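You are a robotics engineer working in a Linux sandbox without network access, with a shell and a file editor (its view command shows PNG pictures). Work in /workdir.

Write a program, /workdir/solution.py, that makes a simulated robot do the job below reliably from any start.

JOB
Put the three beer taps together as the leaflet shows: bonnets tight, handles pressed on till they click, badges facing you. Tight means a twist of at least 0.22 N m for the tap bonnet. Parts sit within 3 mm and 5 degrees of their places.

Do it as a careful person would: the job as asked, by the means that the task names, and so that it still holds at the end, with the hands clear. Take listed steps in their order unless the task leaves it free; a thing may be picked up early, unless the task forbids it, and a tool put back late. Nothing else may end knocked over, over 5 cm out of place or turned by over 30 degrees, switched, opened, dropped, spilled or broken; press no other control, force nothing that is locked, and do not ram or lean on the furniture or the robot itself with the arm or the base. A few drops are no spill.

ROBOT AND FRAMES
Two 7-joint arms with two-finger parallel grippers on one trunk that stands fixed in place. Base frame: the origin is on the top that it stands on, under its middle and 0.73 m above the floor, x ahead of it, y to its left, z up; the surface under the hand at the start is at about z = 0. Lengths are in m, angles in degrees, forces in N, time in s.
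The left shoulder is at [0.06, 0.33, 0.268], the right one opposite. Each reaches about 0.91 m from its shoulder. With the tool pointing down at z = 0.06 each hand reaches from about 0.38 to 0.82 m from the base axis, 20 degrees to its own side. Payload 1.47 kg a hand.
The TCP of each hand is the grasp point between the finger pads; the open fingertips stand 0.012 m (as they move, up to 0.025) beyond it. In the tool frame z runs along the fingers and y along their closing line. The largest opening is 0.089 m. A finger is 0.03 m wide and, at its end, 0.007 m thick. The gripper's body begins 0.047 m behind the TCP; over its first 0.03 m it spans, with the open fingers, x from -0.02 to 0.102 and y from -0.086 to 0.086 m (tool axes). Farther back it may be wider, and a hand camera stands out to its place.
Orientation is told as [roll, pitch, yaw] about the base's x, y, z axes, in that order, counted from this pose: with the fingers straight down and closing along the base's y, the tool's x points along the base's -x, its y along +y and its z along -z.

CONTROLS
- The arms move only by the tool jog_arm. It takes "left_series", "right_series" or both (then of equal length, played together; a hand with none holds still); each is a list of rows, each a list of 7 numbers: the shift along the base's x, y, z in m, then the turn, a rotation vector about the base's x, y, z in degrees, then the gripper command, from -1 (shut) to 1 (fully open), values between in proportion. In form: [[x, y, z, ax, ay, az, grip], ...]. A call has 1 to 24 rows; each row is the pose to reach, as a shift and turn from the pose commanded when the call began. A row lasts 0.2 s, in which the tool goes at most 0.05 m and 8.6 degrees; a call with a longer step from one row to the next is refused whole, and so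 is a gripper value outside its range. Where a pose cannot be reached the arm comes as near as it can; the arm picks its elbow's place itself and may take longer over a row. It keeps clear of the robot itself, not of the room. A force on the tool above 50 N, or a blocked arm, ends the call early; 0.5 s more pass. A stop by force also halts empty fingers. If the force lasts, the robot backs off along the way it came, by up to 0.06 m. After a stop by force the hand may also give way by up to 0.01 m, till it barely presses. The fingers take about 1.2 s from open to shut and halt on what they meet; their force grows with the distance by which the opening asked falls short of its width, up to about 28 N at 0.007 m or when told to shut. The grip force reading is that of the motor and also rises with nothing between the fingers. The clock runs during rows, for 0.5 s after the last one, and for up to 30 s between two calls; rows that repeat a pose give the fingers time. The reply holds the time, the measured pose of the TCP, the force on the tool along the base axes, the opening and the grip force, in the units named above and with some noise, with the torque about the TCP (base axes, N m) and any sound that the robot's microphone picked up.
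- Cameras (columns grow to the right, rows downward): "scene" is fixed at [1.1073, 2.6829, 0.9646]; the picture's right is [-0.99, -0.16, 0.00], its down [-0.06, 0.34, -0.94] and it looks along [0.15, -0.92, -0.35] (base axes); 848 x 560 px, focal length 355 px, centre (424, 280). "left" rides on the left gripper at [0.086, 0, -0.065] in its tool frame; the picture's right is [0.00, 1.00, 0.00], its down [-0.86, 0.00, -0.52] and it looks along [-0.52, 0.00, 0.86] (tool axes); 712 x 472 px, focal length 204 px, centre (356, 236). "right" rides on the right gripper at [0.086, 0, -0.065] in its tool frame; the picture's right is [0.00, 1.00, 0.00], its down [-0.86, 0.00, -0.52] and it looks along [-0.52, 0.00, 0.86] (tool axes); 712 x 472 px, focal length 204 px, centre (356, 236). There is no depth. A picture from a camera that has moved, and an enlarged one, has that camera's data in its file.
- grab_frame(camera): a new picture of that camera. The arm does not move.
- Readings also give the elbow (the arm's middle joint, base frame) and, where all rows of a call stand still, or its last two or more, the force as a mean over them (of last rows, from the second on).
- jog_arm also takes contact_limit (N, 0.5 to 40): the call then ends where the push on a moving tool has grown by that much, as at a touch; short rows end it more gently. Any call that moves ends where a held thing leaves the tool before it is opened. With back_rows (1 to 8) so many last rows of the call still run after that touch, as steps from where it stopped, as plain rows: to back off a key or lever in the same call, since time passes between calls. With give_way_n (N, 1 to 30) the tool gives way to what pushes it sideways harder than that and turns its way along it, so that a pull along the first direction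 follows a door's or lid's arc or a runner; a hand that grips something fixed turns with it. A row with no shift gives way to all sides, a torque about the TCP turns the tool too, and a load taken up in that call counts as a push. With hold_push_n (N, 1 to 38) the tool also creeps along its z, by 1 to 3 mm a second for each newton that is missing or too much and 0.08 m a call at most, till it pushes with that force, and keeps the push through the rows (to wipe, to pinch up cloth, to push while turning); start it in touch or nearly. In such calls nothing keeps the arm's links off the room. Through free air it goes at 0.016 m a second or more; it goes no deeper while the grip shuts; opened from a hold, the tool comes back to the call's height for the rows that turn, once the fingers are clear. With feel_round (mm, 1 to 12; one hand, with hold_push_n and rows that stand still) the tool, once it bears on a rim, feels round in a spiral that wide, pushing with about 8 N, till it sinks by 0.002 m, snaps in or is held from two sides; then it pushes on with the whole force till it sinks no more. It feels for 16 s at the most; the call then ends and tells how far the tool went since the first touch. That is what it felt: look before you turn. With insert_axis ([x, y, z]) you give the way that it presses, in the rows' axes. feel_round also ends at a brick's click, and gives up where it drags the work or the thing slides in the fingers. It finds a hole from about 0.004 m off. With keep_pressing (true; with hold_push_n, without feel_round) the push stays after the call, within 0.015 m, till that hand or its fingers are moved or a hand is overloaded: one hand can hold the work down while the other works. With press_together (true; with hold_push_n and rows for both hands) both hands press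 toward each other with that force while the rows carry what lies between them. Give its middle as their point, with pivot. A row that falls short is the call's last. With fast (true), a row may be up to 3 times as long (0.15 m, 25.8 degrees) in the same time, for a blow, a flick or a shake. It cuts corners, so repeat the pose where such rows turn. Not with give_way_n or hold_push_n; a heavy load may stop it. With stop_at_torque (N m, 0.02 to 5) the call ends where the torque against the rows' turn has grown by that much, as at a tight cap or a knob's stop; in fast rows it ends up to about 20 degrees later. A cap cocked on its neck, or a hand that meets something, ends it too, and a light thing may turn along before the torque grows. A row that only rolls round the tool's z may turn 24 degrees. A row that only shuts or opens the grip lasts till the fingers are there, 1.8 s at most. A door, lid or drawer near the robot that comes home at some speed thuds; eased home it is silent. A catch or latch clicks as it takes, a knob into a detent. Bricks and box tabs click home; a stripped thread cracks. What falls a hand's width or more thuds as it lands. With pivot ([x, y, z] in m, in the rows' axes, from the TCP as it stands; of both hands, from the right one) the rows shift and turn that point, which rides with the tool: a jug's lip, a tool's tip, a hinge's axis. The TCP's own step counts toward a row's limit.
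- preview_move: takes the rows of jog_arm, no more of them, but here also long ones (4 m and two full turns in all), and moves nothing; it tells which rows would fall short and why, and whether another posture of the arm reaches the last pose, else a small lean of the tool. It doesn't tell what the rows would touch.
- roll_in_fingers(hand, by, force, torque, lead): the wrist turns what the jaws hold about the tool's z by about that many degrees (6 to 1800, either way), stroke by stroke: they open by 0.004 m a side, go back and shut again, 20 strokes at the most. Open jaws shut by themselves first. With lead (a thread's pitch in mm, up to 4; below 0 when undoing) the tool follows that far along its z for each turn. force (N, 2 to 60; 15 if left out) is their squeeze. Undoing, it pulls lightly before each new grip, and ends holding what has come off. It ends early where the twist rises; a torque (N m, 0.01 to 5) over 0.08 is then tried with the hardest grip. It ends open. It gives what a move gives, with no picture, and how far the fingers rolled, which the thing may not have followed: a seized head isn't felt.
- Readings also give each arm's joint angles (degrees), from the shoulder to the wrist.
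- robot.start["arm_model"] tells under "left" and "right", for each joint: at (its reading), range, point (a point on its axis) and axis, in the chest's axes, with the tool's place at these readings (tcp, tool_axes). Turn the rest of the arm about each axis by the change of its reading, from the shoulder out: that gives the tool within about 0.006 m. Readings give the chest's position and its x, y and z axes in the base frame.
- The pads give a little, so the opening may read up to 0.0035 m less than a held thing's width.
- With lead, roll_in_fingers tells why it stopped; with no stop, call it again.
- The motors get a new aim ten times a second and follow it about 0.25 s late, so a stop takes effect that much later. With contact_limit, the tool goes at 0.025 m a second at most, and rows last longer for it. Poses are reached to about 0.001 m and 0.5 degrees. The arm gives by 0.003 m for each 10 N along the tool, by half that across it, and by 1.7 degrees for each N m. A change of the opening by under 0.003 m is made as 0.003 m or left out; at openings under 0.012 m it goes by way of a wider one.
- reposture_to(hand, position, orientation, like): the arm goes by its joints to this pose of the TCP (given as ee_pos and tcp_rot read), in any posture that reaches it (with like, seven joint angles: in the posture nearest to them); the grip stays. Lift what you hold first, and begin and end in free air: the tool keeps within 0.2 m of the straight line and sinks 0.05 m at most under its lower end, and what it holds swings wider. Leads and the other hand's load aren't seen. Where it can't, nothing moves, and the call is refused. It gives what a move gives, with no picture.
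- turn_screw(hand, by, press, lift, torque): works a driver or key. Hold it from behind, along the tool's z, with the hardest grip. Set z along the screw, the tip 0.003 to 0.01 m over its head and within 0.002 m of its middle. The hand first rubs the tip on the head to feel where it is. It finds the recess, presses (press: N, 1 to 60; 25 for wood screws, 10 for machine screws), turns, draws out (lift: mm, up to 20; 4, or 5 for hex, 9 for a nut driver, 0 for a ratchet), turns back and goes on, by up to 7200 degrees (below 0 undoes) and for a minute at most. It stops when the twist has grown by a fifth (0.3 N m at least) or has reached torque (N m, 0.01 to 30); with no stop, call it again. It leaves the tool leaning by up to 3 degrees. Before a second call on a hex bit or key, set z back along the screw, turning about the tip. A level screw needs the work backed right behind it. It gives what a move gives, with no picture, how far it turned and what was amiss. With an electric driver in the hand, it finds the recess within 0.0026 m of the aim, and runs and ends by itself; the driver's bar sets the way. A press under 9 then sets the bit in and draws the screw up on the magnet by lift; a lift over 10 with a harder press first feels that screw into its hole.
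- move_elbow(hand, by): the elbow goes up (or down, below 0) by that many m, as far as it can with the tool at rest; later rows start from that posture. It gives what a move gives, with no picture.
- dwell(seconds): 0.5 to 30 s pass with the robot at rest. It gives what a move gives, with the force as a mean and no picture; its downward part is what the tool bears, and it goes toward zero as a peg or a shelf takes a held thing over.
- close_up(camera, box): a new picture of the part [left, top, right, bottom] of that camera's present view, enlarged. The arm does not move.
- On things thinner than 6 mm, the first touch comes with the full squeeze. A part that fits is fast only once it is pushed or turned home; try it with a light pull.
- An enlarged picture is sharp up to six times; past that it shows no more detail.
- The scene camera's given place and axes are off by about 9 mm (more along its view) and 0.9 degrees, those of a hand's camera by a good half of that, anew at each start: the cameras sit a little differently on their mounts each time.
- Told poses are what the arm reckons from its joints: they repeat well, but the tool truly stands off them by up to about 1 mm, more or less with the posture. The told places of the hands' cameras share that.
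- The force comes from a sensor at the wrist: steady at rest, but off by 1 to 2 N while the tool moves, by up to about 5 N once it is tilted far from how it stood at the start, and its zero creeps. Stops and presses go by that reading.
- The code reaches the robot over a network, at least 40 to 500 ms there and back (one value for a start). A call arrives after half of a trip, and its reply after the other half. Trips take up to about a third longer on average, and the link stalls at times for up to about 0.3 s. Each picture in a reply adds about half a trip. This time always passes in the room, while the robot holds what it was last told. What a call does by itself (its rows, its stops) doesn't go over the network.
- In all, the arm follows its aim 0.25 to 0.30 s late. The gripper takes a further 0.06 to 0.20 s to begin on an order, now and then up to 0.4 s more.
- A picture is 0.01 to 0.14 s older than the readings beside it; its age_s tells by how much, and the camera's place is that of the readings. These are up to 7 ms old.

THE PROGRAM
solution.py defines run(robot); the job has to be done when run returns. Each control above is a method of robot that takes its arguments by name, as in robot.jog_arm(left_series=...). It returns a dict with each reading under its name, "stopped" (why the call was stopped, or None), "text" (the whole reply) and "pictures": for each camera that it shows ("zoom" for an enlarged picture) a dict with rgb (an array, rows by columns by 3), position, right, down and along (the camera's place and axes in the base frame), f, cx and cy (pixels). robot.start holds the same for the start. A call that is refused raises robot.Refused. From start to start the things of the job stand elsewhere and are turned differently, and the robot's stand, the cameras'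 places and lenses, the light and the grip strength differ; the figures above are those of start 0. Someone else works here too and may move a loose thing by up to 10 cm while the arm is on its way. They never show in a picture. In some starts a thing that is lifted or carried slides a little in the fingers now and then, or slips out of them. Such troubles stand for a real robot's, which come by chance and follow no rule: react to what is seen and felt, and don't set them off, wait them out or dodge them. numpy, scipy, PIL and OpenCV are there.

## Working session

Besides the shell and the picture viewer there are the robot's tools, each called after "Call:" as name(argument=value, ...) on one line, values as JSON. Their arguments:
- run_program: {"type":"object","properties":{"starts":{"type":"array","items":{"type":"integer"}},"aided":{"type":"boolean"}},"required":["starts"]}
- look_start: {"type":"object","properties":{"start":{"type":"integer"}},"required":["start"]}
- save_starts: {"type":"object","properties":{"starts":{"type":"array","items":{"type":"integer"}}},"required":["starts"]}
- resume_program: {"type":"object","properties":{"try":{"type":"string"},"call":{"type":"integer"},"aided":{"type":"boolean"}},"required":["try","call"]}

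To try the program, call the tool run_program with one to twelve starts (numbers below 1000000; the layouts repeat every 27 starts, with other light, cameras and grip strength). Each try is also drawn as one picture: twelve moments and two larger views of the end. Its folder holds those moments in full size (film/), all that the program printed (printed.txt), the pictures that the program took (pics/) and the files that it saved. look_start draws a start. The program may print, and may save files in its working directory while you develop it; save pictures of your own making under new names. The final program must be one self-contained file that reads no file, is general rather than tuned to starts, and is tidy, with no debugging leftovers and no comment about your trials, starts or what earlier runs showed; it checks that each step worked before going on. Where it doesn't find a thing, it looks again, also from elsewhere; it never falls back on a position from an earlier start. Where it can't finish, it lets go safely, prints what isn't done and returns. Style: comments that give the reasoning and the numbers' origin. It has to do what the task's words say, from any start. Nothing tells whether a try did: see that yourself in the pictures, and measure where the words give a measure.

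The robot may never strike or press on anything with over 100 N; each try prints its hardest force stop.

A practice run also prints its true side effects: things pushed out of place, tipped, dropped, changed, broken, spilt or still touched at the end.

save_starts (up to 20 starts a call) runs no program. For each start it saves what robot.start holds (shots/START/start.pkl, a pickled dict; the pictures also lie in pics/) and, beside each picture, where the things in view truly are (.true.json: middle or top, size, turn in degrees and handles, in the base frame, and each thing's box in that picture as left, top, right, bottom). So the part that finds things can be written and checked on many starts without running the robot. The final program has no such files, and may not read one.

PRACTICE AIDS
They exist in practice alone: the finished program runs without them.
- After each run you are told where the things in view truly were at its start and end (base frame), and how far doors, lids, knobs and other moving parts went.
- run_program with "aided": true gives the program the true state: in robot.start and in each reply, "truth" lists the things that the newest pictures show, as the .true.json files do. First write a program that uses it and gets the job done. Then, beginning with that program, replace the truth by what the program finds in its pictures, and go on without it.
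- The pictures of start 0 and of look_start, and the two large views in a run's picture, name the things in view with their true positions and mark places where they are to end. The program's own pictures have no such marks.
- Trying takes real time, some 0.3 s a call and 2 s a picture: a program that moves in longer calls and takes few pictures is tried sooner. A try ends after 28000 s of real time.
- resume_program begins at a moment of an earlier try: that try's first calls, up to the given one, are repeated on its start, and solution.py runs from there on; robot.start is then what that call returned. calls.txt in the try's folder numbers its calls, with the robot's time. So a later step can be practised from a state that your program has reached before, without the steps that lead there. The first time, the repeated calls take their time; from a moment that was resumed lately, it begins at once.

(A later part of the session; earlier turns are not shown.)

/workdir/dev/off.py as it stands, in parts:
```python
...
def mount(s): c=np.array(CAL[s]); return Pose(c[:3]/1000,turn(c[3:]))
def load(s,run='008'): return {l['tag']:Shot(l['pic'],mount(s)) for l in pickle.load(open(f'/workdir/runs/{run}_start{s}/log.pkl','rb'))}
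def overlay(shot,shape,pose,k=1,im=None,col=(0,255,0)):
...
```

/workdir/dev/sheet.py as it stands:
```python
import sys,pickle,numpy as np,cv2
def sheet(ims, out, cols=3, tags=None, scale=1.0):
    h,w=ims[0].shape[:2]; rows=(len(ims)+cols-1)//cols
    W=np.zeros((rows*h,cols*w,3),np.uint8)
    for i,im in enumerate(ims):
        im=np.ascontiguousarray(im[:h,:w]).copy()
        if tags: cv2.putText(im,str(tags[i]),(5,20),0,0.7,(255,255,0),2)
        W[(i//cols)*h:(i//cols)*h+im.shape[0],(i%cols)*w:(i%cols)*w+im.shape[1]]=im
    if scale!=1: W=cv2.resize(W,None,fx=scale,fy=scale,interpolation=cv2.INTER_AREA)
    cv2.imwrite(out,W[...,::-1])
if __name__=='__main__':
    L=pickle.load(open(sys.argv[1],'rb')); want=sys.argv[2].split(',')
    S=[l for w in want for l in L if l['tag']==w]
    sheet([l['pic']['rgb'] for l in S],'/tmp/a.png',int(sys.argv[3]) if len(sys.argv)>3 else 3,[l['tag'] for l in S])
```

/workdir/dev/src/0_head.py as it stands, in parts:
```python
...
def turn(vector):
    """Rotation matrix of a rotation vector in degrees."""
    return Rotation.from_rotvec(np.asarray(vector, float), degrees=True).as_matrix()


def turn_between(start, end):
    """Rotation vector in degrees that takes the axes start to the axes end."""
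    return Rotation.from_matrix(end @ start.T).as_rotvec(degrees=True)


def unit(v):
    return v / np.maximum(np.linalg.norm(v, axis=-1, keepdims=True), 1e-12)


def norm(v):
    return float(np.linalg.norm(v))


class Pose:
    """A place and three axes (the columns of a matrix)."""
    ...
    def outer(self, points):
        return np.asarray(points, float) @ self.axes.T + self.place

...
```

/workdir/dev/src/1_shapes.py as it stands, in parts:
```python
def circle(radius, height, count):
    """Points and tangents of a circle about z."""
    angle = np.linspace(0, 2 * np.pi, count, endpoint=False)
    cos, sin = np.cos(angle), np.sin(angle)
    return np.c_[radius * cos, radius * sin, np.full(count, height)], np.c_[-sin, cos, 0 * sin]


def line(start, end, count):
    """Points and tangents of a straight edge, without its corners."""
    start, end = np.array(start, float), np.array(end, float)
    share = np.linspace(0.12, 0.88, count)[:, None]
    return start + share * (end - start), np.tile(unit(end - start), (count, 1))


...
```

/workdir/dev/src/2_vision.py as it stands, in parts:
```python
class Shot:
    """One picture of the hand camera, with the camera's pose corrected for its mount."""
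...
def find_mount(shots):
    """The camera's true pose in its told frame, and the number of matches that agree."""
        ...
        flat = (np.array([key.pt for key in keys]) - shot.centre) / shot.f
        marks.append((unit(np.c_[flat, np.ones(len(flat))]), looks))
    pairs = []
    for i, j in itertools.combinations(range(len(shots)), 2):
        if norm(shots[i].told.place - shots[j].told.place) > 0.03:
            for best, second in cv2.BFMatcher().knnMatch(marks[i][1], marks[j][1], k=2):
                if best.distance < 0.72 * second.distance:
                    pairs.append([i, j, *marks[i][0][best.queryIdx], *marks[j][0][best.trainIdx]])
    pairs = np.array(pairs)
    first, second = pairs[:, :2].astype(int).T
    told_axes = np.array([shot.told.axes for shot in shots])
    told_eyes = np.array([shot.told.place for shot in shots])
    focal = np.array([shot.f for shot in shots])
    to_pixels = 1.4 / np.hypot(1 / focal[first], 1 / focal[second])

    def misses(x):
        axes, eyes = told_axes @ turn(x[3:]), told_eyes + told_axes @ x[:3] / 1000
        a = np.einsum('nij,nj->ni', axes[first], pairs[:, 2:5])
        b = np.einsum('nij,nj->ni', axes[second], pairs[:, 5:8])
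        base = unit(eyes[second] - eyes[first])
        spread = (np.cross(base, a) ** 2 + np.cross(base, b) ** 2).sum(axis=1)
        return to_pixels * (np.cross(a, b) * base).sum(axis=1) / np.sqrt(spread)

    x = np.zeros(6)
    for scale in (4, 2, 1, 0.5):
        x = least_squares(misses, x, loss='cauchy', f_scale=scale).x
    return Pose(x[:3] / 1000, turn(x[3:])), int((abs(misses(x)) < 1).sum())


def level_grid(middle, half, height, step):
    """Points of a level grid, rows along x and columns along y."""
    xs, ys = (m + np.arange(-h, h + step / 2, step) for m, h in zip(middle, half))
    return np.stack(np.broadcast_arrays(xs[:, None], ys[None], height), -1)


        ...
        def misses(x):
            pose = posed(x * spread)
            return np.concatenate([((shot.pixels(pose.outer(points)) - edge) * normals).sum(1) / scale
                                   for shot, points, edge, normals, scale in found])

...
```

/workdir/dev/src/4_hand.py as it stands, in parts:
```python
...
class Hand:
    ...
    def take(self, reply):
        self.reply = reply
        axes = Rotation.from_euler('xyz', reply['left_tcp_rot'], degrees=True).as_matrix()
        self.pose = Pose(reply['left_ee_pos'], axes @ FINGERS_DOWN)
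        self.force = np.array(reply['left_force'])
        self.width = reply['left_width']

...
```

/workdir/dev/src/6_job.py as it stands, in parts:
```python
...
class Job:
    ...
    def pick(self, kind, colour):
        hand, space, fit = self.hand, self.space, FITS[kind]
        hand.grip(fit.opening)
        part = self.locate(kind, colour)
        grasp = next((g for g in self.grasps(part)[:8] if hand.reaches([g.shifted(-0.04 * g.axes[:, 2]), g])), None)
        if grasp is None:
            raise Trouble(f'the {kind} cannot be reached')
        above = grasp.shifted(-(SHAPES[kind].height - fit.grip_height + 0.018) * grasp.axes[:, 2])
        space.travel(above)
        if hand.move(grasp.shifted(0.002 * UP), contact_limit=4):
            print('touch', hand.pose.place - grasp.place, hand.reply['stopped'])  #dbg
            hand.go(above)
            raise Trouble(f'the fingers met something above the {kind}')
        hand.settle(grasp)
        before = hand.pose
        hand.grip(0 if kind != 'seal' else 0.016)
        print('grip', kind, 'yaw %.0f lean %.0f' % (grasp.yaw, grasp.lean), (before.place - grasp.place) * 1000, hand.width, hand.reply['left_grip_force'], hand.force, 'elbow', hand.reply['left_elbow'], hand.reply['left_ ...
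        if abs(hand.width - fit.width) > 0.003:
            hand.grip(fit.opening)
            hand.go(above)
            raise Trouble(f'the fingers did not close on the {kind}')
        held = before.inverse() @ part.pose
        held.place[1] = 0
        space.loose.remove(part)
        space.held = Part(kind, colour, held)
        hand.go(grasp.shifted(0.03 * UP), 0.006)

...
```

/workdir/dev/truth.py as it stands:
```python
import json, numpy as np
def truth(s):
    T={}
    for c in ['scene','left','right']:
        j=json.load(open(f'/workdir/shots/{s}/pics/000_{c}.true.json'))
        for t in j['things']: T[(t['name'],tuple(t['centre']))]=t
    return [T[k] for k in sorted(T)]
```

View /tmp/a.png

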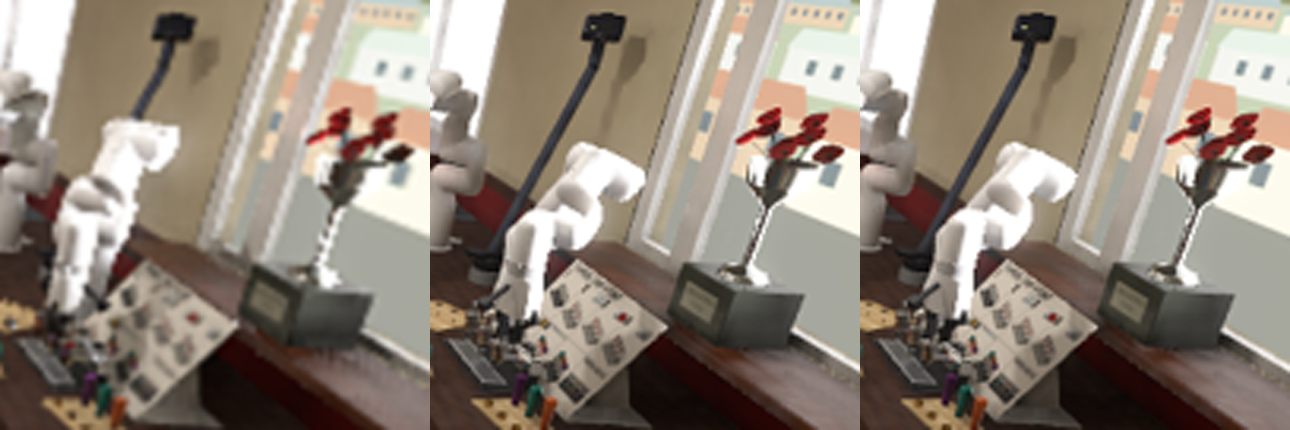

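```bash
cd /workdir; cat > /tmp/fk.py <<'E'
exec(open('/workdir/dev/off.py').read())
def chain(model,q):
    P=Pose([0,0,0.268]); out=[]
    for a,p,q0,qi in zip(model['axis'],model['point'],model['at'],q):
        a=unit(np.array(a)); p=np.array(p)
        out.append((P.outer(p),P.axes@a))
        R=turn(a*(qi-q0)); P=P@Pose(p-R@p,R)
    return out,P@Pose(model['tcp'],np.array(model['tool_axes']).T)
E
cat > /tmp/t15.py <<'E'
exec(open('/tmp/fk.py').read())
import matplotlib; matplotlib.use('Agg'); import matplotlib.pyplot as plt
fig,ax=plt.subplots(1,3,figsize=(16,6))
for run,s in (('023',0),('024',1),('024',3),('024',5),('024',14)):
    M=pickle.load(open(f'/workdir/shots/{s}/start.pkl','rb'))['arm_model']['left']
    L=[e for e in pickle.load(open(f'/workdir/runs/{run}_start{s}/log.pkl','rb')) if e[0]=='jog_arm']
    H=[];B=[];Q=[]
    for n,k,r in L:
        j,T=chain(M,r['left_joint angles']); e,a=j[3]
        b='blocked' in (r['stopped'] or '')
        H.append(e+.11*a); B.append(b); Q.append([r['time']]+list(r['left_joint angles']))
        if b: print(r['time'],r['left_joint angles'],e,a,e+.11*a,(T.place-r['left_ee_pos'])*1000)
    H=np.array(H);B=np.array(B);Q=np.array(Q)
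    ax[0].plot(H[~B,0],H[~B,1],'.',ms=3); ax[0].plot(H[B,0],H[B,1],'rx')
    ax[1].plot(Q[:,0],Q[:,3],label=str(s)); ax[2].plot(Q[:,0],Q[:,1])
ax[0].axis('equal'); ax[0].grid(); ax[1].legend(); ax[1].set_title('j3'); ax[2].set_title('j1'); plt.tight_layout(); plt.savefig('/tmp/a.png',dpi=75)
L=pickle.load(open('/workdir/runs/016_start0/log.pkl','rb')); print(type(L),len(L), L[0].keys() if L and isinstance(L[0],dict) else None)
E
python3 /tmp/t15.py | cut -c1-200; grep -n "joint" runs/016_start0/printed.txt | cut -c1-700 | head
```

```text
6:turn t126 [0.2576, 0.6394, 0.1294] e [0. 0. 0.] [0. 0. 0.] F [-3.8, 11.2, -18.5] M [0.08, 0.0, 0.02] w 0.0347 27.8 ['left hand out of reach, approached as far as the arm can: row 6 (row 6: joint 7 at its end (1 is at the shoulder); short by 0.0 m and 6.0 degrees)', 'the left upper arm leant on something, up to 353 N', 'hardest press of base, trunk or arm so far: 346 N', 'stops so far: 1', 'stopped in row 6 (left hand): the arm was blocked (upper arm on something outside); the commanded pose is now the measured one']
11:ght_joint angles: [46.7, 9.1, 5.1, 82.5, -0.8, 88.4, -128.2]Traceback (most recent call last):
  File "/tmp/t15.py", line 2, in <module>
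    import matplotlib; matplotlib.use('Agg'); import matplotlib.pyplot as plt
    ^^^^^^^^^^^^^^^^^
ModuleNotFoundError: No module named 'matplotlib'
```

View /tmp/a.png

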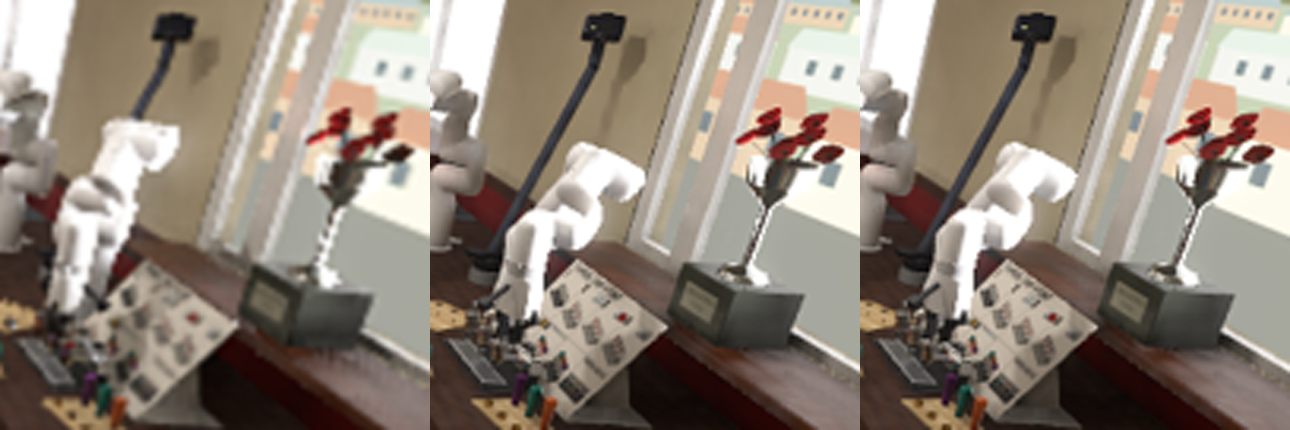

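```bash
cd /workdir; cat > /tmp/t15.py <<'E'
exec(open('/tmp/fk.py').read())
im=np.full((600,1200,3),255,np.uint8)
def px(x,y): return int(200+x*1000),int(700-y*1000)
for x in np.arange(-.2,.35,.05): cv2.line(im,px(x,.1),px(x,.7),(220,220,220)); cv2.putText(im,'%.2f'%x,px(x-.02,.11),0,.35,(0,0,0))
for y in np.arange(.1,.7,.05): cv2.line(im,px(-.2,y),px(.35,y),(220,220,220)); cv2.putText(im,'%.2f'%y,px(-.2,y),0,.35,(0,0,0))
for v in range(-120,61,30): cv2.line(im,(600,200-3*v),(1200,200-3*v),(220,220,220)); cv2.putText(im,str(v),(570,200-3*v),0,.35,(0,0,0))
cols=[(200,0,0),(0,160,0),(0,140,255),(160,0,160),(150,150,0)]
for c,(run,s) in zip(cols,(('023',0),('024',1),('024',3),('024',5),('024',14))):
    M=pickle.load(open(f'/workdir/shots/{s}/start.pkl','rb'))['arm_model']['left']
    L=[e for e in pickle.load(open(f'/workdir/runs/{run}_start{s}/log.pkl','rb')) if e[0]=='jog_arm']
    last=None;nb=0
    for n,k,r in L:
        j,T=chain(M,r['left_joint angles']); e,a=j[3]
        b='blocked' in (r['stopped'] or ''); h=e+.11*a; nb+=b
        if b and nb%4==1: print(r['time'],r['left_joint angles'],e,a,h,(T.place-r['left_ee_pos'])*1000)
        cv2.circle(im,px(*h[:2]),4 if b else 2,(0,0,255) if b else c,-1)
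        p=(int(600+r['time']*.44),int(200-3*r['left_joint angles'][2]))
        if last: cv2.line(im,last,p,c)
        last=p
cv2.imwrite('/tmp/a.png',im)
E
python3 /tmp/t15.py | cut -c1-220
```

```text
809.5 [60.0, -27.4, -116.1, 105.4, -26.9, 64.8, -24.3] [0.023 0.488 0.518] [-0.78   0.471 -0.413] [-0.063  0.54   0.472] [-0.277 -0.31  -0.735]
822.8 [60.1, -27.1, -115.6, 105.7, -27.3, 64.3, -23.3] [0.024 0.487 0.519] [-0.775  0.481 -0.411] [-0.061  0.54   0.473] [ 0.166 -0.665 -0.513]
838.9 [60.0, -27.2, -115.2, 105.4, -27.4, 64.5, -22.2] [0.024 0.487 0.518] [-0.771  0.484 -0.414] [-0.061  0.54   0.473] [ 0.098 -0.158 -0.134]
907.0 [60.2, -27.4, -114.9, 104.6, -27.2, 66.0, -22.3] [0.025 0.488 0.518] [-0.765  0.49  -0.418] [-0.06   0.542  0.472] [ 0.199 -0.196 -0.462]
924.2 [60.3, -27.6, -114.9, 104.5, -27.4, 65.8, -20.0] [0.024 0.489 0.517] [-0.764  0.49  -0.42 ] [-0.06   0.542  0.471] [-0.068 -0.112 -0.494]
942.9 [60.3, -27.6, -114.3, 104.6, -27.6, 65.8, -16.4] [0.025 0.488 0.518] [-0.758  0.498 -0.422] [-0.059  0.543  0.471] [ 0.565 -0.258  0.185]
958.6 [59.9, -22.5, -113.6, 111.4, -23.6, 61.7, 1.2] [0.036 0.468 0.531] [-0.771  0.532 -0.351] [-0.049  0.526  0.492] [ 0.125 -0.314 -0.283]
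964.2 [59.9, -22.4, -113.5, 111.5, -23.5, 61.7, 1.2] [0.036 0.468 0.531] [-0.77   0.534 -0.35 ] [-0.049  0.526  0.492] [-0.109 -0.126 -0.008]
977.6 [59.7, 23.8, -111.6, 136.4, 26.1, 55.5, 7.0] [0.153 0.268 0.544] [-0.747  0.549  0.375] [0.071 0.328 0.585] [-0.853  0.284 -0.18 ]
```

View /tmp/a.png

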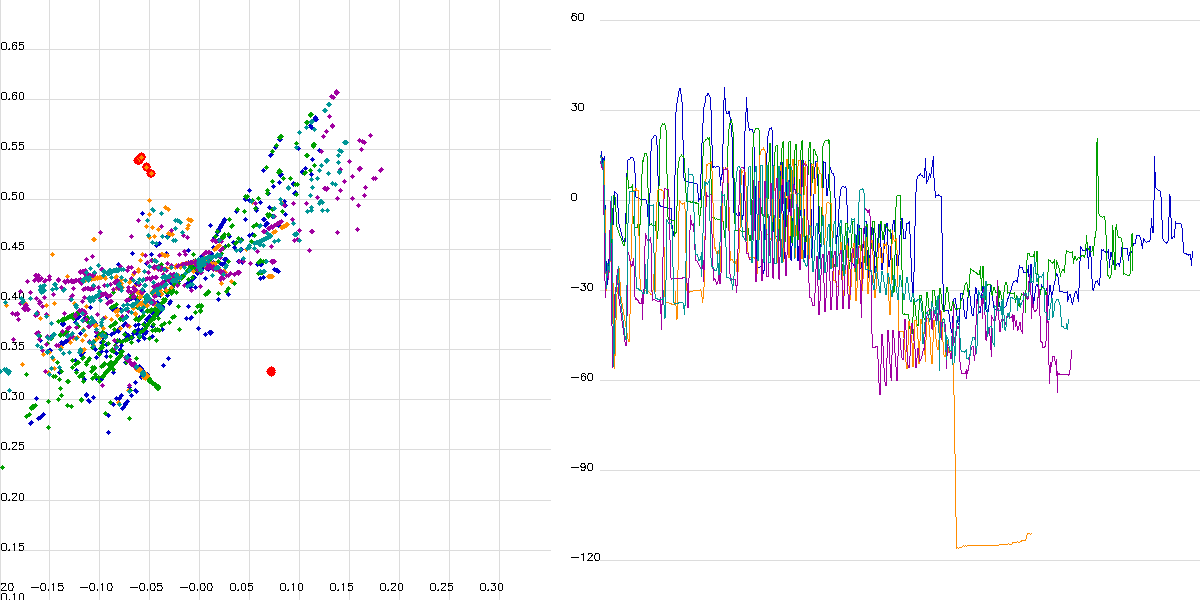

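```bash
cd /workdir; cat > solution.py <<'E'
import numpy as np
def show(t,r): print(t,r.get('time'),r['left_ee_pos'],r['left_tcp_rot'],r['left_joint angles'],r['left_elbow'],r.get('stopped'),'|',r.get('text','').split('chest axes')[-1][70:])
def run(robot):
    r=robot.start; show('start',r)
    j=r['left_joint angles']
    r=robot.move_elbow(hand='left',by=0.06); show('elbow',r)
    r=robot.move_elbow(hand='left',by=0.06); show('elbow',r)
    p,o=r['left_ee_pos'],r['left_tcp_rot']
    r=robot.reposture_to(hand='left',position=p,orientation=o,like=j); show('back',r)
    j=r['left_joint angles']
    r=robot.reposture_to(hand='left',position=p,orientation=o,like=[j[0]+j[2],j[1],0,j[3],0,j[5],j[6]]); show('straight',r)
    r=robot.jog_arm(left_series=[[0,0,0,0,0,0,0]]*2); show('hold',r)
    r=robot.jog_arm(left_series=[[.014*k,.024*k,-.013*k,0,0,6.8*k,0] for k in range(1,9)]); show('go',r)
    r=robot.move_elbow(hand='left',by=0.06); show('elbow',r)
E
```

```text
(no output)
```

Call:
resume_program(try="024_start3", call=508, aided=true)

```text
start 3: the program ran to its end; ended at 817 s after 7 calls; force stops 0; side effects: none; picture: runs/025_start3/film.png
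truly, at the start (base frame, m): tap piston middle [0.232, 0.248, 0.047], turned 121.0 degrees; red seal middle [0.288, 0.281, 0.013], turned 121.0 degrees; brass collar middle [0.319, 0.866, 0.014], turned 100.0 degrees; teal badge middle [0.418, 0.7, 0.048], turned 80.0 degrees; tap piston middle [0.204, 0.295, 0.047], turned 121.0 degrees; red seal middle [0.259, 0.329, 0.013], turned 121.0 degrees; brass collar middle [0.31, 0.921, 0.014], turned 100.0 degrees; orange badge middle [0.389, 0.523, 0.048], turned 80.0 degrees; tap piston middle [0.175, 0.343, 0.047], turned 121.0 degrees; red seal middle [0.231, 0.376, 0.013], turned 121.0 degrees; brass collar middle [0.301, 0.975, 0.014], turned 100.0 degrees; purple badge middle [0.404, 0.612, 0.048], turned 80.0 degrees; tap bonnet middle [0.344, 0.309, 0.019], turned 121.0 degrees; teal tap handle middle [0.245, 0.91, 0.049], turned 100.0 degrees; tap bonnet middle [0.313, 0.36, 0.019], turned 121.0 degrees; orange tap handle middle [0.236, 0.964, 0.049], turned 100.0 degrees
truly, at the end (base frame, m): tap piston middle [0.26, 0.55, 0.114], turned 163.0 degrees; red seal middle [0.26, 0.55, 0.11], turned 147.0 degrees; brass collar middle [0.319, 0.866, 0.014], turned 100.0 degrees; teal badge middle [0.418, 0.7, 0.048], turned 80.0 degrees; tap piston middle [0.261, 0.64, 0.114], turned 144.0 degrees; red seal middle [0.261, 0.64, 0.11], turned 136.0 degrees; brass collar middle [0.31, 0.921, 0.014], turned 100.0 degrees; orange badge middle [0.389, 0.523, 0.048], turned 80.0 degrees; tap piston middle [0.26, 0.73, 0.114], turned 131.0 degrees; red seal middle [0.26, 0.73, 0.11], turned 126.0 degrees; brass collar middle [0.301, 0.975, 0.014], turned 100.0 degrees; purple badge middle [0.404, 0.612, 0.048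], turned 80.0 degrees; tap bonnet middle [0.26, 0.55, 0.108], turned 126.0 degrees; teal tap handle middle [0.245, 0.91, 0.049], turned 100.0 degrees; tap bonnet middle [0.26, 0.64, 0.108], turned 148.0 degrees; orange tap handle middle [0.236, 0.964, 0.049], turned 100.0 degrees
start 806.7 [0.241, 0.7323, 0.2241] [0.1, -0.2, 179.9] [15.8, -22.2, -74.1, 122.1, -23.5, 66.3, -47.3] [-0.02, 0.4051, 0.5451] None | 
elbow 807.9 [0.241, 0.7323, 0.2242] [0.0, -0.2, 179.9] [2.4, -12.2, -64.5, 122.8, -12.5, 63.1, -56.0] [0.0218, 0.3788, 0.559] None | 
elbow 808.9 [0.241, 0.7323, 0.2244] [0.0, -0.1, 179.9] [2.5, -12.2, -64.6, 122.8, -12.5, 63.2, -55.9] [0.0218, 0.3788, 0.559] None | 
back 810.1 [0.2409, 0.7318, 0.2241] [0.1, -0.2, 179.9] [14.7, -21.1, -73.5, 122.3, -22.2, 65.9, -48.2] [-0.016, 0.402, 0.547] None | 
straight 812.3 [0.241, 0.7322, 0.2235] [-0.1, -0.2, 179.9] [-50.7, -5.2, -14.6, 123.3, -1.8, 61.7, -64.5] [0.065, 0.3569, 0.5638] None | 
hold 813.7 [0.2409, 0.7321, 0.2249] [-0.2, -0.2, 179.9] [-50.5, -5.3, -14.7, 123.2, -1.8, 61.8, -64.4] [0.065, 0.3569, 0.5638] None | 
go 816.1 [0.3522, 0.9243, 0.1198] [0.1, -0.4, -126.0] [-52.8, 46.2, -17.4, 69.3, 13.6, 66.9, -16.6] [0.1961, 0.5361, 0.435] None | 
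elbow 817.2 [0.3531, 0.924, 0.1197] [0.1, -0.2, -125.9] [-52.7, 46.1, -17.4, 69.5, 13.6, 66.6, -16.5] [0.1959, 0.5349, 0.4352] None |
```

```bash
cd /workdir; cat > /tmp/t16.py <<'E'
exec(open('/tmp/fk.py').read())
for run,s in (('023',0),('024',5)):
    M=pickle.load(open(f'/workdir/shots/{s}/start.pkl','rb'))['arm_model']['left']
    L=[e for e in pickle.load(open(f'/workdir/runs/{run}_start{s}/log.pkl','rb')) if e[0]=='jog_arm']
    out=[]
    for n,k,r in L[::3]:
        q=np.array(r['left_joint angles'])
        if abs(q[2])<25: continue
        T=chain(M,q)[1]
        like=np.array([q[0]+q[2],q[1],0,q[3],0,q[5],q[6]])
        def f(x): P=chain(M,x)[1]; return np.r_[(P.place-T.place)*1e5,turn_between(P.axes,T.axes)*300,x-like]
        x=least_squares(f,q).x
        d=chain(M,(x+q)/2)[1].place-T.place
        out.append((q[2],x[2],q[1],*(d*1000)))
    out=np.array(out); o=np.argsort(-np.linalg.norm(out[:,3:],axis=1)); print(len(out)); print(out[o[:6]].round(1)); print(out[o[::12]].round(1)); print('worst left',out[np.argsort(-abs(out[:,1]))[:4]].round(1))
E
python3 /tmp/t16.py
cat > /tmp/t17.py <<'E'
exec(open('/workdir/dev/off.py').read())
def pics(run):
    out=[]
    for f in sorted(glob.glob(f'/workdir/runs/{run}/pics/*.png')):
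        if f.split('/')[-1].startswith('000') or 'scene' in f: continue
        j=json.load(open(f[:-3]+'json')); j['rgb']=cv2.imread(f)[...,::-1]; j['file']=f; out.append(j)
    return out
E
cat runs/024_start5/pics/002_left.json; ls runs/024_start5/pics | head -50
```

```text
59
[[-28.1  -0.   48.7  -4.1  -4.2 -10.2]
 [-27.   -0.4  51.3  -4.2  -4.3  -9.6]
 [-26.8  -0.2  51.6  -4.2  -4.3  -9.5]
 [-29.5  -1.   39.3  -3.7  -4.   -9.8]
 [-28.3  -1.5  42.   -3.9  -4.2  -9.2]
 [-30.5  -1.1  33.8  -2.8  -4.1  -9.3]]
[[-28.1  -0.   48.7  -4.1  -4.2 -10.2]
 [ 37.6   4.7 -42.9   0.8  -1.2   6.9]
 [-44.1   0.1   5.2  -0.3  -1.1  -3.1]
 [-37.6   0.1   4.8  -0.2  -0.7  -2.1]
 [-32.9   0.    4.8  -0.2  -0.5  -1.6]]
worst left [[ 27.    5.2 -41.    0.2  -0.8   2.8]
 [ 37.6   4.7 -42.9   0.8  -1.2   6.9]
 [ 33.6   4.3 -49.7   0.5  -1.2   4.3]
 [ 30.6   3.7 -42.4   0.4  -0.3   4.4]]
150
[[-48.9   0.2  50.4 -16.3 -12.7 -32.1]
 [-50.9   2.   46.  -14.3 -10.3 -33.6]
 [-46.8   3.4  50.  -11.8  -7.8 -28.3]
 [-49.5   0.4  35.4 -10.8  -6.7 -26.8]
 [-42.7   1.6  57.2 -12.5  -9.8 -24.8]
 [-44.7   0.2  44.6 -12.   -7.6 -25.2]]
[[-48.9   0.2  50.4 -16.3 -12.7 -32.1]
 [-40.1   3.2  58.9  -9.8  -5.7 -19.8]
 [-47.2  -7.2 -37.9  -2.6  -1.   17.1]
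 [-56.7  -1.8 -11.   -0.7   0.7  11.2]
 [-60.2   0.1   7.3  -0.7  -3.   -8.4]
 [-49.8  -1.5  -9.6  -0.4   0.5   7.4]
 [-33.2  -2.6 -32.   -0.2   0.5   6.4]
 [-56.6  -0.6  -4.6  -0.1   0.7   4.8]
 [-27.3  -3.5 -28.5  -0.5  -0.2   4.2]
 [-43.5   0.1   5.1  -0.3  -1.   -3. ]
 [-26.3  -0.6 -15.5   0.    0.3   2.7]
 [-39.2  -0.4  -3.9  -0.    0.3   1.9]
 [-52.   -0.2  -1.1  -0.    0.1   1. ]]
worst left [[-30.8 -10.4 -45.4  -2.2  -2.9   6.1]
 [-29.9  -8.9 -46.   -2.1  -1.9   5.7]
 [-31.3  -8.7 -39.5  -2.   -2.6   6.5]
 [-26.2  -8.5 -54.9  -1.3  -1.6   3.8]]
{"position": [0.2449, 0.7344, 0.395], "right": [0.1763, 0.9843, 0.0016], "down": [0.8425, -0.1517, 0.5168], "along": [0.509, -0.0898, -0.8561], "f": 203.9, "cx": 356.0, "cy": 236.0, "age_s": 0.033}000_left.json
000_left.png
000_right.json
000_right.png
000_scene.json
000_scene.png
002_left.json
002_left.png
005_left.json
005_left.png
007_left.json
007_left.png
010_left.json
010_left.png
012_left.json
012_left.png
014_left.json
014_left.png
017_left.json
017_left.png
019_left.json
019_left.png
021_left.json
021_left.png
024_zoom.json
024_zoom.png
026_zoom.json
026_zoom.png
027_left.json
027_left.png
029_zoom.json
029_zoom.png
030_left.json
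030_left.png
033_zoom.json
033_zoom.png
034_left.json
034_left.png
036_zoom.json
036_zoom.png
039_zoom.json
039_zoom.png
042_zoom.json
042_zoom.png
045_zoom.json
045_zoom.png
048_zoom.json
048_zoom.png
063_zoom.json
063_zoom.png
```

```bash
cd /workdir; cat /tmp/t17.py | tail -6 >> dev/off.py; cat > /tmp/t18.py <<'E'
exec(open('/workdir/dev/off.py').read())
src=open('/workdir/dev/src/2_vision.py').read()
for run in ('023_start0','024_start1','024_start3','024_start5','024_start14'):
    P=[p for p in pics(run) if 'left' in p['file']]
    print(run,[l.strip() for l in open(f'/workdir/runs/{run}/printed.txt') if l.startswith('mount')][-1])
    for sched in ('(4, 2, 1, 0.5)','(10, 5, 2, 1, 0.5)','(2, 1, 0.5)'):
        exec(src.replace('(4, 2, 1, 0.5)',sched))
        m,n=find_mount([Shot(p,Pose(np.zeros(3))) for p in P[:6]]); print('  ',sched,n,m.place*1000,turn_between(np.eye(3),m.axes))
P=pics('024_start5')[:9]
cv2.imwrite('/tmp/a.png',np.vstack([np.hstack([cv2.resize(p['rgb'][...,::-1],(427,283)) for p in P[k:k+3]]) for k in (0,3,6)]))
E
python3 /tmp/t18.py
```

```text
023_start0 mount 2119 [ 3.53 -1.95  8.94] [ 0.07 -0.25 -0.6 ]
   (4, 2, 1, 0.5) 385 [ 3.336 -1.056  8.916] [ 0.171 -0.252 -0.557]
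   (10, 5, 2, 1, 0.5) 385 [ 3.336 -1.056  8.916] [ 0.171 -0.252 -0.557]
   (2, 1, 0.5) 385 [ 3.336 -1.056  8.916] [ 0.171 -0.252 -0.557]
024_start1 mount 2743 [ 5.96 -2.58 -7.21] [0.05 0.13 0.2 ]
   (4, 2, 1, 0.5) 349 [ 6.497 -3.877 -6.241] [-0.054  0.056  0.18 ]
   (10, 5, 2, 1, 0.5) 227 [ 14.875  35.795 -13.64 ] [ 4.951 -1.463 -0.051]
   (2, 1, 0.5) 349 [ 6.498 -3.878 -6.241] [-0.054  0.056  0.18 ]
024_start3 mount 4696 [-0.61 -5.23 -3.66] [ 0.41 -0.24 -0.25]
   (4, 2, 1, 0.5) 339 [ 8.249 20.113 -9.488] [ 3.07  -1.185 -0.3  ]
   (10, 5, 2, 1, 0.5) 339 [ 8.249 20.113 -9.488] [ 3.07  -1.185 -0.3  ]
   (2, 1, 0.5) 415 [ 8.744  0.104 -3.136] [ 0.986 -1.632 -0.112]
024_start5 mount 3787 [-3.65  3.54  9.12] [-0.38  0.43  0.17]
   (4, 2, 1, 0.5) 387 [ 4.777 12.293  6.772] [ 0.4   -0.776  0.26 ]
   (10, 5, 2, 1, 0.5) 428 [-2.944  3.984  8.788] [-0.368  0.282  0.221]
   (2, 1, 0.5) 428 [-2.944  3.984  8.788] [-0.368  0.282  0.221]
024_start14 mount 2946 [-2.69 -2.14 -5.38] [ 0.06 -0.48  0.64]
   (4, 2, 1, 0.5) 286 [ 4.057  8.43  -9.499] [ 0.77  -1.242  0.645]
   (10, 5, 2, 1, 0.5) 286 [ 4.057  8.43  -9.499] [ 0.77  -1.242  0.645]
   (2, 1, 0.5) 320 [-1.442 -1.242 -6.212] [ 0.045 -0.626  0.627]
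```

View /tmp/a.png

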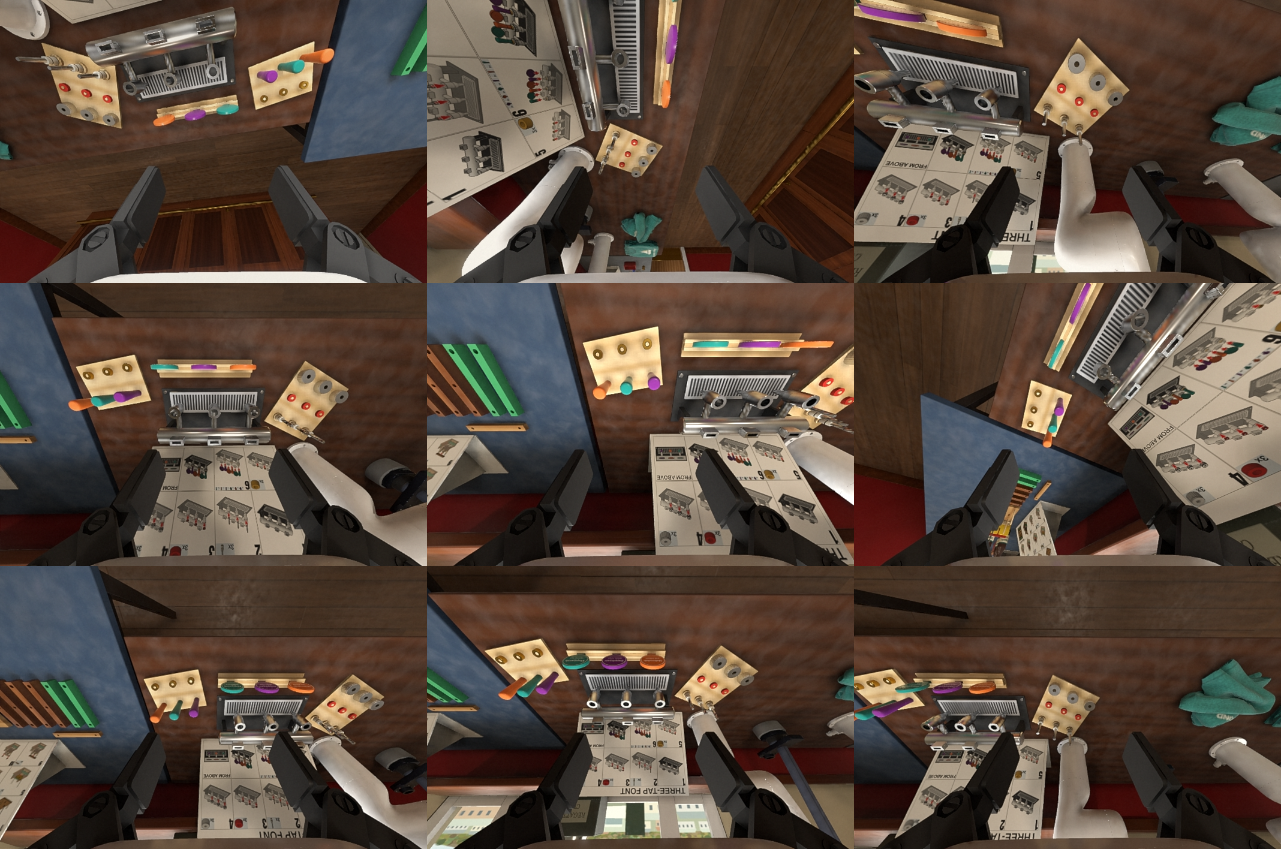

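```bash
cd /workdir; python3 - <<'E'
p='dev/src/2_vision.py'; s=open(p).read()
s=s.replace("""    pairs = np.array(pairs)
""","""    pairs = np.array(pairs)
    # The fingers ride with the camera, so their marks stay put in the picture and tell nothing.
    pairs = pairs[np.linalg.norm(pairs[:, 2:5] - pairs[:, 5:8], axis=1) > 0.02]
""")
old=s[s.index("    x = np.zeros(6)\n    for scale in"):s.index("def level_grid")]
new='''    def fitted(x):
        for scale in (2, 1, 0.5):
            x = least_squares(misses, x, loss='cauchy', f_scale=scale, max_nfev=30).x
        return x

    # False matches make local minima, so the fit starts from 6 mm to either side as well.
    x = min(map(fitted, np.vstack([np.zeros(6), 6 * np.eye(3, 6), -6 * np.eye(3, 6)])),
            key=lambda x: np.log1p(np.minimum(misses(x) ** 2, 9)).sum())
    return Pose(x[:3] / 1000, turn(x[3:])), int((abs(misses(x)) < 1).sum())


'''
s=s.replace(old,new); open(p,'w').write(s)
E
cat > /tmp/t18.py <<'E'
exec(open('/workdir/dev/off.py').read())
for run in ('023_start0','024_start1','024_start3','024_start5','024_start14'):
    P=[p for p in pics(run) if 'left' in p['file']]
    print(run,[l.strip() for l in open(f'/workdir/runs/{run}/printed.txt') if l.startswith('mount')][-1])
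    for k in (6,9):
        t=time.time(); m,n=find_mount([Shot(p,Pose(np.zeros(3))) for p in P[:k]]); print('  ',k,n,m.place*1000,turn_between(np.eye(3),m.axes),time.time()-t)
E
python3 /tmp/t18.py; for s in 1 3 5 14; do echo "### $s"; grep -h "^tap" runs/024_start$s/printed.txt; grep -h -A1 "^held" runs/024_start$s/printed.txt | grep -v "^--" | paste - - | sed 's/truth-minus-belief/T/' | cut -c1-140 | head -18; done
```

```text
023_start0 mount 2119 [ 3.53 -1.95  8.94] [ 0.07 -0.25 -0.6 ]
   6 385 [ 3.276 -0.93   8.913] [ 0.189 -0.243 -0.555] 1.1285550594329834
   9 998 [ 3.544 -2.014  8.965] [ 0.055 -0.257 -0.607] 2.404245615005493
024_start1 mount 2743 [ 5.96 -2.58 -7.21] [0.05 0.13 0.2 ]
   6 349 [ 6.478 -3.875 -6.2  ] [-0.049  0.057  0.183] 2.4213223457336426
   9 1121 [ 5.833 -2.609 -6.897] [0.058 0.154 0.165] 3.3089654445648193
024_start3 mount 4696 [-0.61 -5.23 -3.66] [ 0.41 -0.24 -0.25]
   6 476 [-0.075 -4.953 -3.53 ] [ 0.435 -0.325 -0.242] 1.8017148971557617
   9 1128 [ 0.016 -5.127 -3.651] [ 0.392 -0.33  -0.265] 2.7902045249938965
024_start5 mount 3787 [-3.65  3.54  9.12] [-0.38  0.43  0.17]
   6 427 [-2.938  4.005  8.759] [-0.366  0.283  0.218] 1.4678735733032227
   9 1064 [-3.567  3.558  9.136] [-0.385  0.36   0.231] 2.011303663253784
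024_start14 mount 2946 [-2.69 -2.14 -5.38] [ 0.06 -0.48  0.64]
   6 317 [-1.927 -2.03  -5.987] [-0.023 -0.574  0.631] 0.7972846031188965
   9 787 [-2.315 -2.322 -6.096] [-0.054 -0.528  0.637] 1.3531386852264404
### 1
tap [260.12 549.04 105.63] 0.47 [189.95 548.93 116.38] 0.50
tap [260.55 639.1  105.91] 0.53 [190.41 639.49 116.72] 0.54
tap [260.27 729.08 105.46] 0.50 [190.3  729.47 116.41] 0.49
held piston shift [0.44 0.92 0.01] [ 0.   -0.21 -0.  ] 0.83 0.0088	     T [-0.7   1.16 -0.93] tilt 0
held piston shift [0.45 0.79 0.19] [-0.    0.12 -0.  ] 0.85 0.0088	     T [-0.31  0.89  0.14] tilt 0
held piston shift [-0.06  1.07  0.4 ] [0.   0.25 0.  ] 0.91 0.0088	     T [-1.85  1.04 -1.48] tilt 0
held seal shift [-0.97  0.78  0.17] [0.   0.14 0.  ] 1.00 0.022	     T [0.22 0.56 0.33] tilt 0
held seal shift [-0.79  0.59  0.51] [ 0.    0.59 -0.  ] 1.00 0.0216	     T [ 0.75  1.12 -0.04] tilt 0
held seal shift [-0.69  0.65  1.05] [-0.    0.39  0.  ] 1.00 0.022	     T [0.54 0.95 0.02] tilt 1
held bonnet shift [ 0.4   0.86 -0.07] [ 0.  -0.5 -0. ] 0.98 0.0361	down bonnet depth 46.4 of 46.9 [ 0.1  0.  -0.1] None
held bonnet shift [-0.08  0.33 -0.62] [ 0.   -0.55  0.  ] 1.00 0.0352	     T [-0.15  0.77 -0.63] tilt 0
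held bonnet shift [-0.03  0.75  1.09] [-0.   -0.42 -0.  ] 1.00 0.0356	     T [-0.5   0.58 -0.38] tilt 0
held collar shift [-0.06  0.46  0.25] [-0.    0.59 -0.  ] 1.00 0.0196	     T [ 0.12  0.83 -0.03] tilt 0
held collar shift [0.04 0.52 1.65] [0.   0.45 0.  ] 0.99 0.0196	     T [0.22 0.39 0.75] tilt 0
held collar shift [-0.35  0.2   1.01] [ 0.    0.68 -0.  ] 0.99 0.0196	     T [0.8  1.03 0.37] tilt 0
held handle shift [ 0.61 -0.49 -1.14] [ 0. -0.  0.] 0.51 0.0244	     T [ 0.06  0.72 -0.32] tilt 1
held handle shift [1.03 0.66 0.5 ] [ 0.   -0.07 -0.  ] 0.77 0.0244	     T [ 1.02 -0.13 -0.67] tilt 0
held handle shift [ 2.18  0.65 -2.53] [-0.    2.41 -0.  ] 0.69 0.0244	down handle depth 19.7 of 23.3 [0.  0.  0.9] stopped in row 2 (left ha
held badge shift [ 0.56  0.49 -0.29] [-0.    0.29 -0.  ] 0.53 0.0079	     T [ 0.56  0.05 -0.84] tilt 0
held badge shift [ 4.59  0.96 -3.9 ] [0.   2.38 0.  ] 0.61 0.0079	     T [-0.29 -0.53  0.7 ] tilt 0
held badge shift [0.24 0.74 0.93] [-0.    0.14 -0.  ] 0.55 0.0079	     T [ 0.39  1.15 -0.27] tilt 0
### 3
tap [259.84 550.31 106.07] 0.48 [190.12 550.58 117.2 ] 0.51
tap [259.84 640.4  106.26] 0.54 [190.07 640.51 117.42] 0.48
tap [259.46 730.63 106.02] 0.51 [189.65 730.39 117.27] 0.45
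held piston shift [ 0.66 -0.24 -0.64] [0.   0.44 0.  ] 0.88 0.0088	     T [-0.51 -0.02 -1.89] tilt 0
held piston shift [ 1.44 -0.18 -1.03] [ 0.    0.38 -0.  ] 0.95 0.0088	     T [ 0.37  0.06 -0.95] tilt 0
held piston shift [ 0.04 -0.58 -1.23] [0.   0.46 0.  ] 0.86 0.0088	     T [ 0.06 -0.41 -1.72] tilt 0
held seal shift [-0.69  0.21  0.76] [-0.   0.9  0. ] 0.95 0.022	     T [ 0.67  0.08 -0.28] tilt 0
held seal shift [-0.59  0.    0.74] [0.   0.99 0.  ] 0.92 0.0212	     T [ 1.39 -0.41 -0.84] tilt 0
held seal shift [-0.62 -0.19  0.11] [-0.    0.83 -0.  ] 0.97 0.022	     T [ 1.27 -1.09 -1.17] tilt 0
held bonnet shift [-0.14  0.26  1.06] [ 0.   -0.54  0.  ] 1.00 0.0352	     T [ 0.53 -0.67 -0.85] tilt 1
held bonnet shift [-0.42 -0.13  0.11] [ 0.   -0.24 -0.  ] 1.00 0.0356	     T [-0.02 -0.17 -1.9 ] tilt 0
held bonnet shift [-0.25 -0.43  0.69] [-0.   -0.43 -0.  ] 0.98 0.036	down bonnet depth 47.5 of 47.5 [ 0.  -0.2  0.4] None
### 5
tap [260.7  549.12 106.68] 0.59 [191.13 549.36 117.6 ] 0.62
tap [260.8  639.08 106.57] 0.58 [190.94 639.27 117.45] 0.54
tap [260.52 729.37 106.12] 0.61 [189.9  729.48 116.41] 0.41
held piston shift [ 0.08  0.32 -0.44] [-0.   0.1 -0. ] 0.74 0.009	     T [-0.69  0.82 -2.3 ] tilt 0
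held piston shift [0.31 0.5  0.28] [0.   0.15 0.  ] 0.78 0.009	     T [-0.88  0.89 -2.14] tilt 0
held piston shift [ 0.78  0.23 -1.2 ] [0.   0.55 0.  ] 0.80 0.009	     T [-1.92  1.02 -1.69] tilt 1
held seal shift [-1.29  0.83  0.83] [-0.   -0.01  0.  ] 0.99 0.0211	     T [-0.02  0.88 -0.88] tilt 0
held seal shift [-1.57  0.8   0.7 ] [0.   0.55 0.  ] 0.96 0.0218	     T [-0.2   0.99 -0.58] tilt 1
held seal shift [-0.92  0.41  0.05] [-0.    0.82  0.  ] 0.99 0.0221	     T [ 0.46  0.8  -0.97] tilt 0
held bonnet shift [-0.35  0.25 -0.08] [ 0.   -0.26 -0.  ] 1.00 0.0355	down bonnet depth 46.7 of 46.7 [ 0.4 -0.1 -0.1] None
held bonnet shift [-0.07  0.33 -0.23] [ 0.   -0.33 -0.  ] 0.98 0.0358	     T [-0.54  0.28 -1.71] tilt 0
held bonnet shift [-0.21  0.53  1.48] [ 0.    0.55 -0.  ] 0.98 0.0358	     T [-1.36  0.25 -1.12] tilt 0
held collar shift [ 0.9   0.58 -0.35] [-0.    0.44 -0.  ] 0.90 0.0195	     T [ 0.65  1.28 -0.6 ] tilt 0
held collar shift [-0.51  0.51  0.72] [ 0.    0.52 -0.  ] 0.95 0.0198	     T [ 0.21  0.45 -1.12] tilt 0
held collar shift [-1.07  0.68  0.65] [-0.    0.28  0.  ] 0.88 0.0195	     T [ 0.27  1.31 -0.65] tilt 0
held handle shift [ 0.65 -0.02 -0.32] [ 0.   -0.74  0.  ] 0.80 0.0243	     T [-0.13  0.88 -1.61] tilt 1
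held handle shift [ 0.91  0.09 -1.39] [0.   0.91 0.  ] 0.81 0.024	     T [-0.5   0.28 -0.87] tilt 0
held handle shift [ 0.63 -0.03 -0.46] [ 0.    0.88 -0.  ] 0.67 0.024	down handle depth 19.7 of 22.8 [-0.2 -0.1  0.9] stopped in row 2 (left 
held badge shift [ 4.42  0.15 -4.75] [ 0.    2.45 -0.  ] 0.65 0.008	     T [-0.55  0.09 -1.95] tilt 0
held badge shift [ 3.1   0.35 -2.41] [0.   1.68 0.  ] 0.72 0.008	     T [ 0.18  0.7  -1.64] tilt 0
held badge shift [ 4.64  0.   -5.32] [ 0.    2.51 -0.  ] 0.63 0.008	     T [-0.34  0.36 -2.1 ] tilt 0
### 14
tap [259.75 549.61 105.39] 0.71 [190.2  549.81 116.14] 0.58
tap [260.02 639.36 105.25] 0.71 [190.23 639.49 116.11] 0.68
tap [260.2  729.12 105.  ] 0.75 [190.24 729.24 115.87] 0.70
held piston shift [-0.91 -0.25  1.74] [-0.   -0.65 -0.  ] 0.98 0.0089	     T [ 0.2   0.48 -0.21] tilt 0
held piston shift [-0.02  0.07 -0.12] [-0.    0.03 -0.  ] 0.94 0.0089	     T [0.27 0.26 0.01] tilt 0
held piston shift [ 0.24  0.34 -0.41] [0.   0.13 0.  ] 0.76 0.0089	     T [0.31 0.94 0.7 ] tilt 0
held seal shift [0.23 0.11 0.13] [ 0.    0.46 -0.  ] 1.00 0.0213	     T [0.9  0.55 1.1 ] tilt 1
held seal shift [-0.89  0.11  1.36] [0.   0.63 0.  ] 1.00 0.0219	     T [1.46 0.34 1.29] tilt 0
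held seal shift [-0.62  0.06  0.83] [-0.   -0.19 -0.  ] 0.97 0.0213	     T [0.79 0.53 1.06] tilt 1
held bonnet shift [-0.22  0.38 -1.  ] [-0.   -0.42 -0.  ] 0.97 0.0356	     T [ 0.59  1.05 -0.22] tilt 0
held bonnet shift [ 0.01  0.31 -0.07] [ 0.   -0.45 -0.  ] 0.98 0.0359	     T [-0.2   0.79 -0.15] tilt 0
held bonnet shift [0.63 0.35 0.  ] [-0.   0.1  0. ] 1.00 0.0348	down bonnet depth 47.4 of 47.4 [0.  0.3 0. ] None
held collar shift [-0.71  0.15  0.74] [-0.    0.33  0.  ] 0.95 0.0192	     T [0.44 0.46 0.14] tilt 0
held collar shift [-0.48  0.32  0.51] [-0.    0.27 -0.  ] 0.97 0.02	     T [0.46 0.93 0.79] tilt 0
held collar shift [-0.71 -0.08  0.19] [-0.    0.33 -0.  ] 0.99 0.02	     T [1.11 0.49 1.  ] tilt 0
held handle shift [ 1.71  0.22 -1.78] [-0.    1.01  0.  ] 0.78 0.024	     T [ 0.79 -0.07 -0.46] tilt 0
held handle shift [ 0.32  0.05 -1.27] [-0.    0.54  0.  ] 0.98 0.024	     T [-0.15  0.8   0.33] tilt 0
held handle shift [ 0.71 -0.63 -1.46] [ 0.   0.4 -0. ] 1.00 0.024	down handle depth 19.3 of 22.9 [-0.5  0.   1. ] stopped in row 2 (left han
held badge shift [ 0.63 -0.03  0.74] [-0.    0.52 -0.  ] 0.68 0.0081	     T [0.41 0.3  0.01] tilt 0
held badge shift [ 4.03 -0.05 -1.49] [ 0.    2.22 -0.  ] 0.55 0.0081	     T [ 0.07 -0.37 -0.09] tilt 0
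held badge shift [ 1.41 -0.45 -0.86] [-0.    0.77  0.  ] 0.78 0.0081	     T [-0.03  1.12 -0.2 ] tilt 0
```

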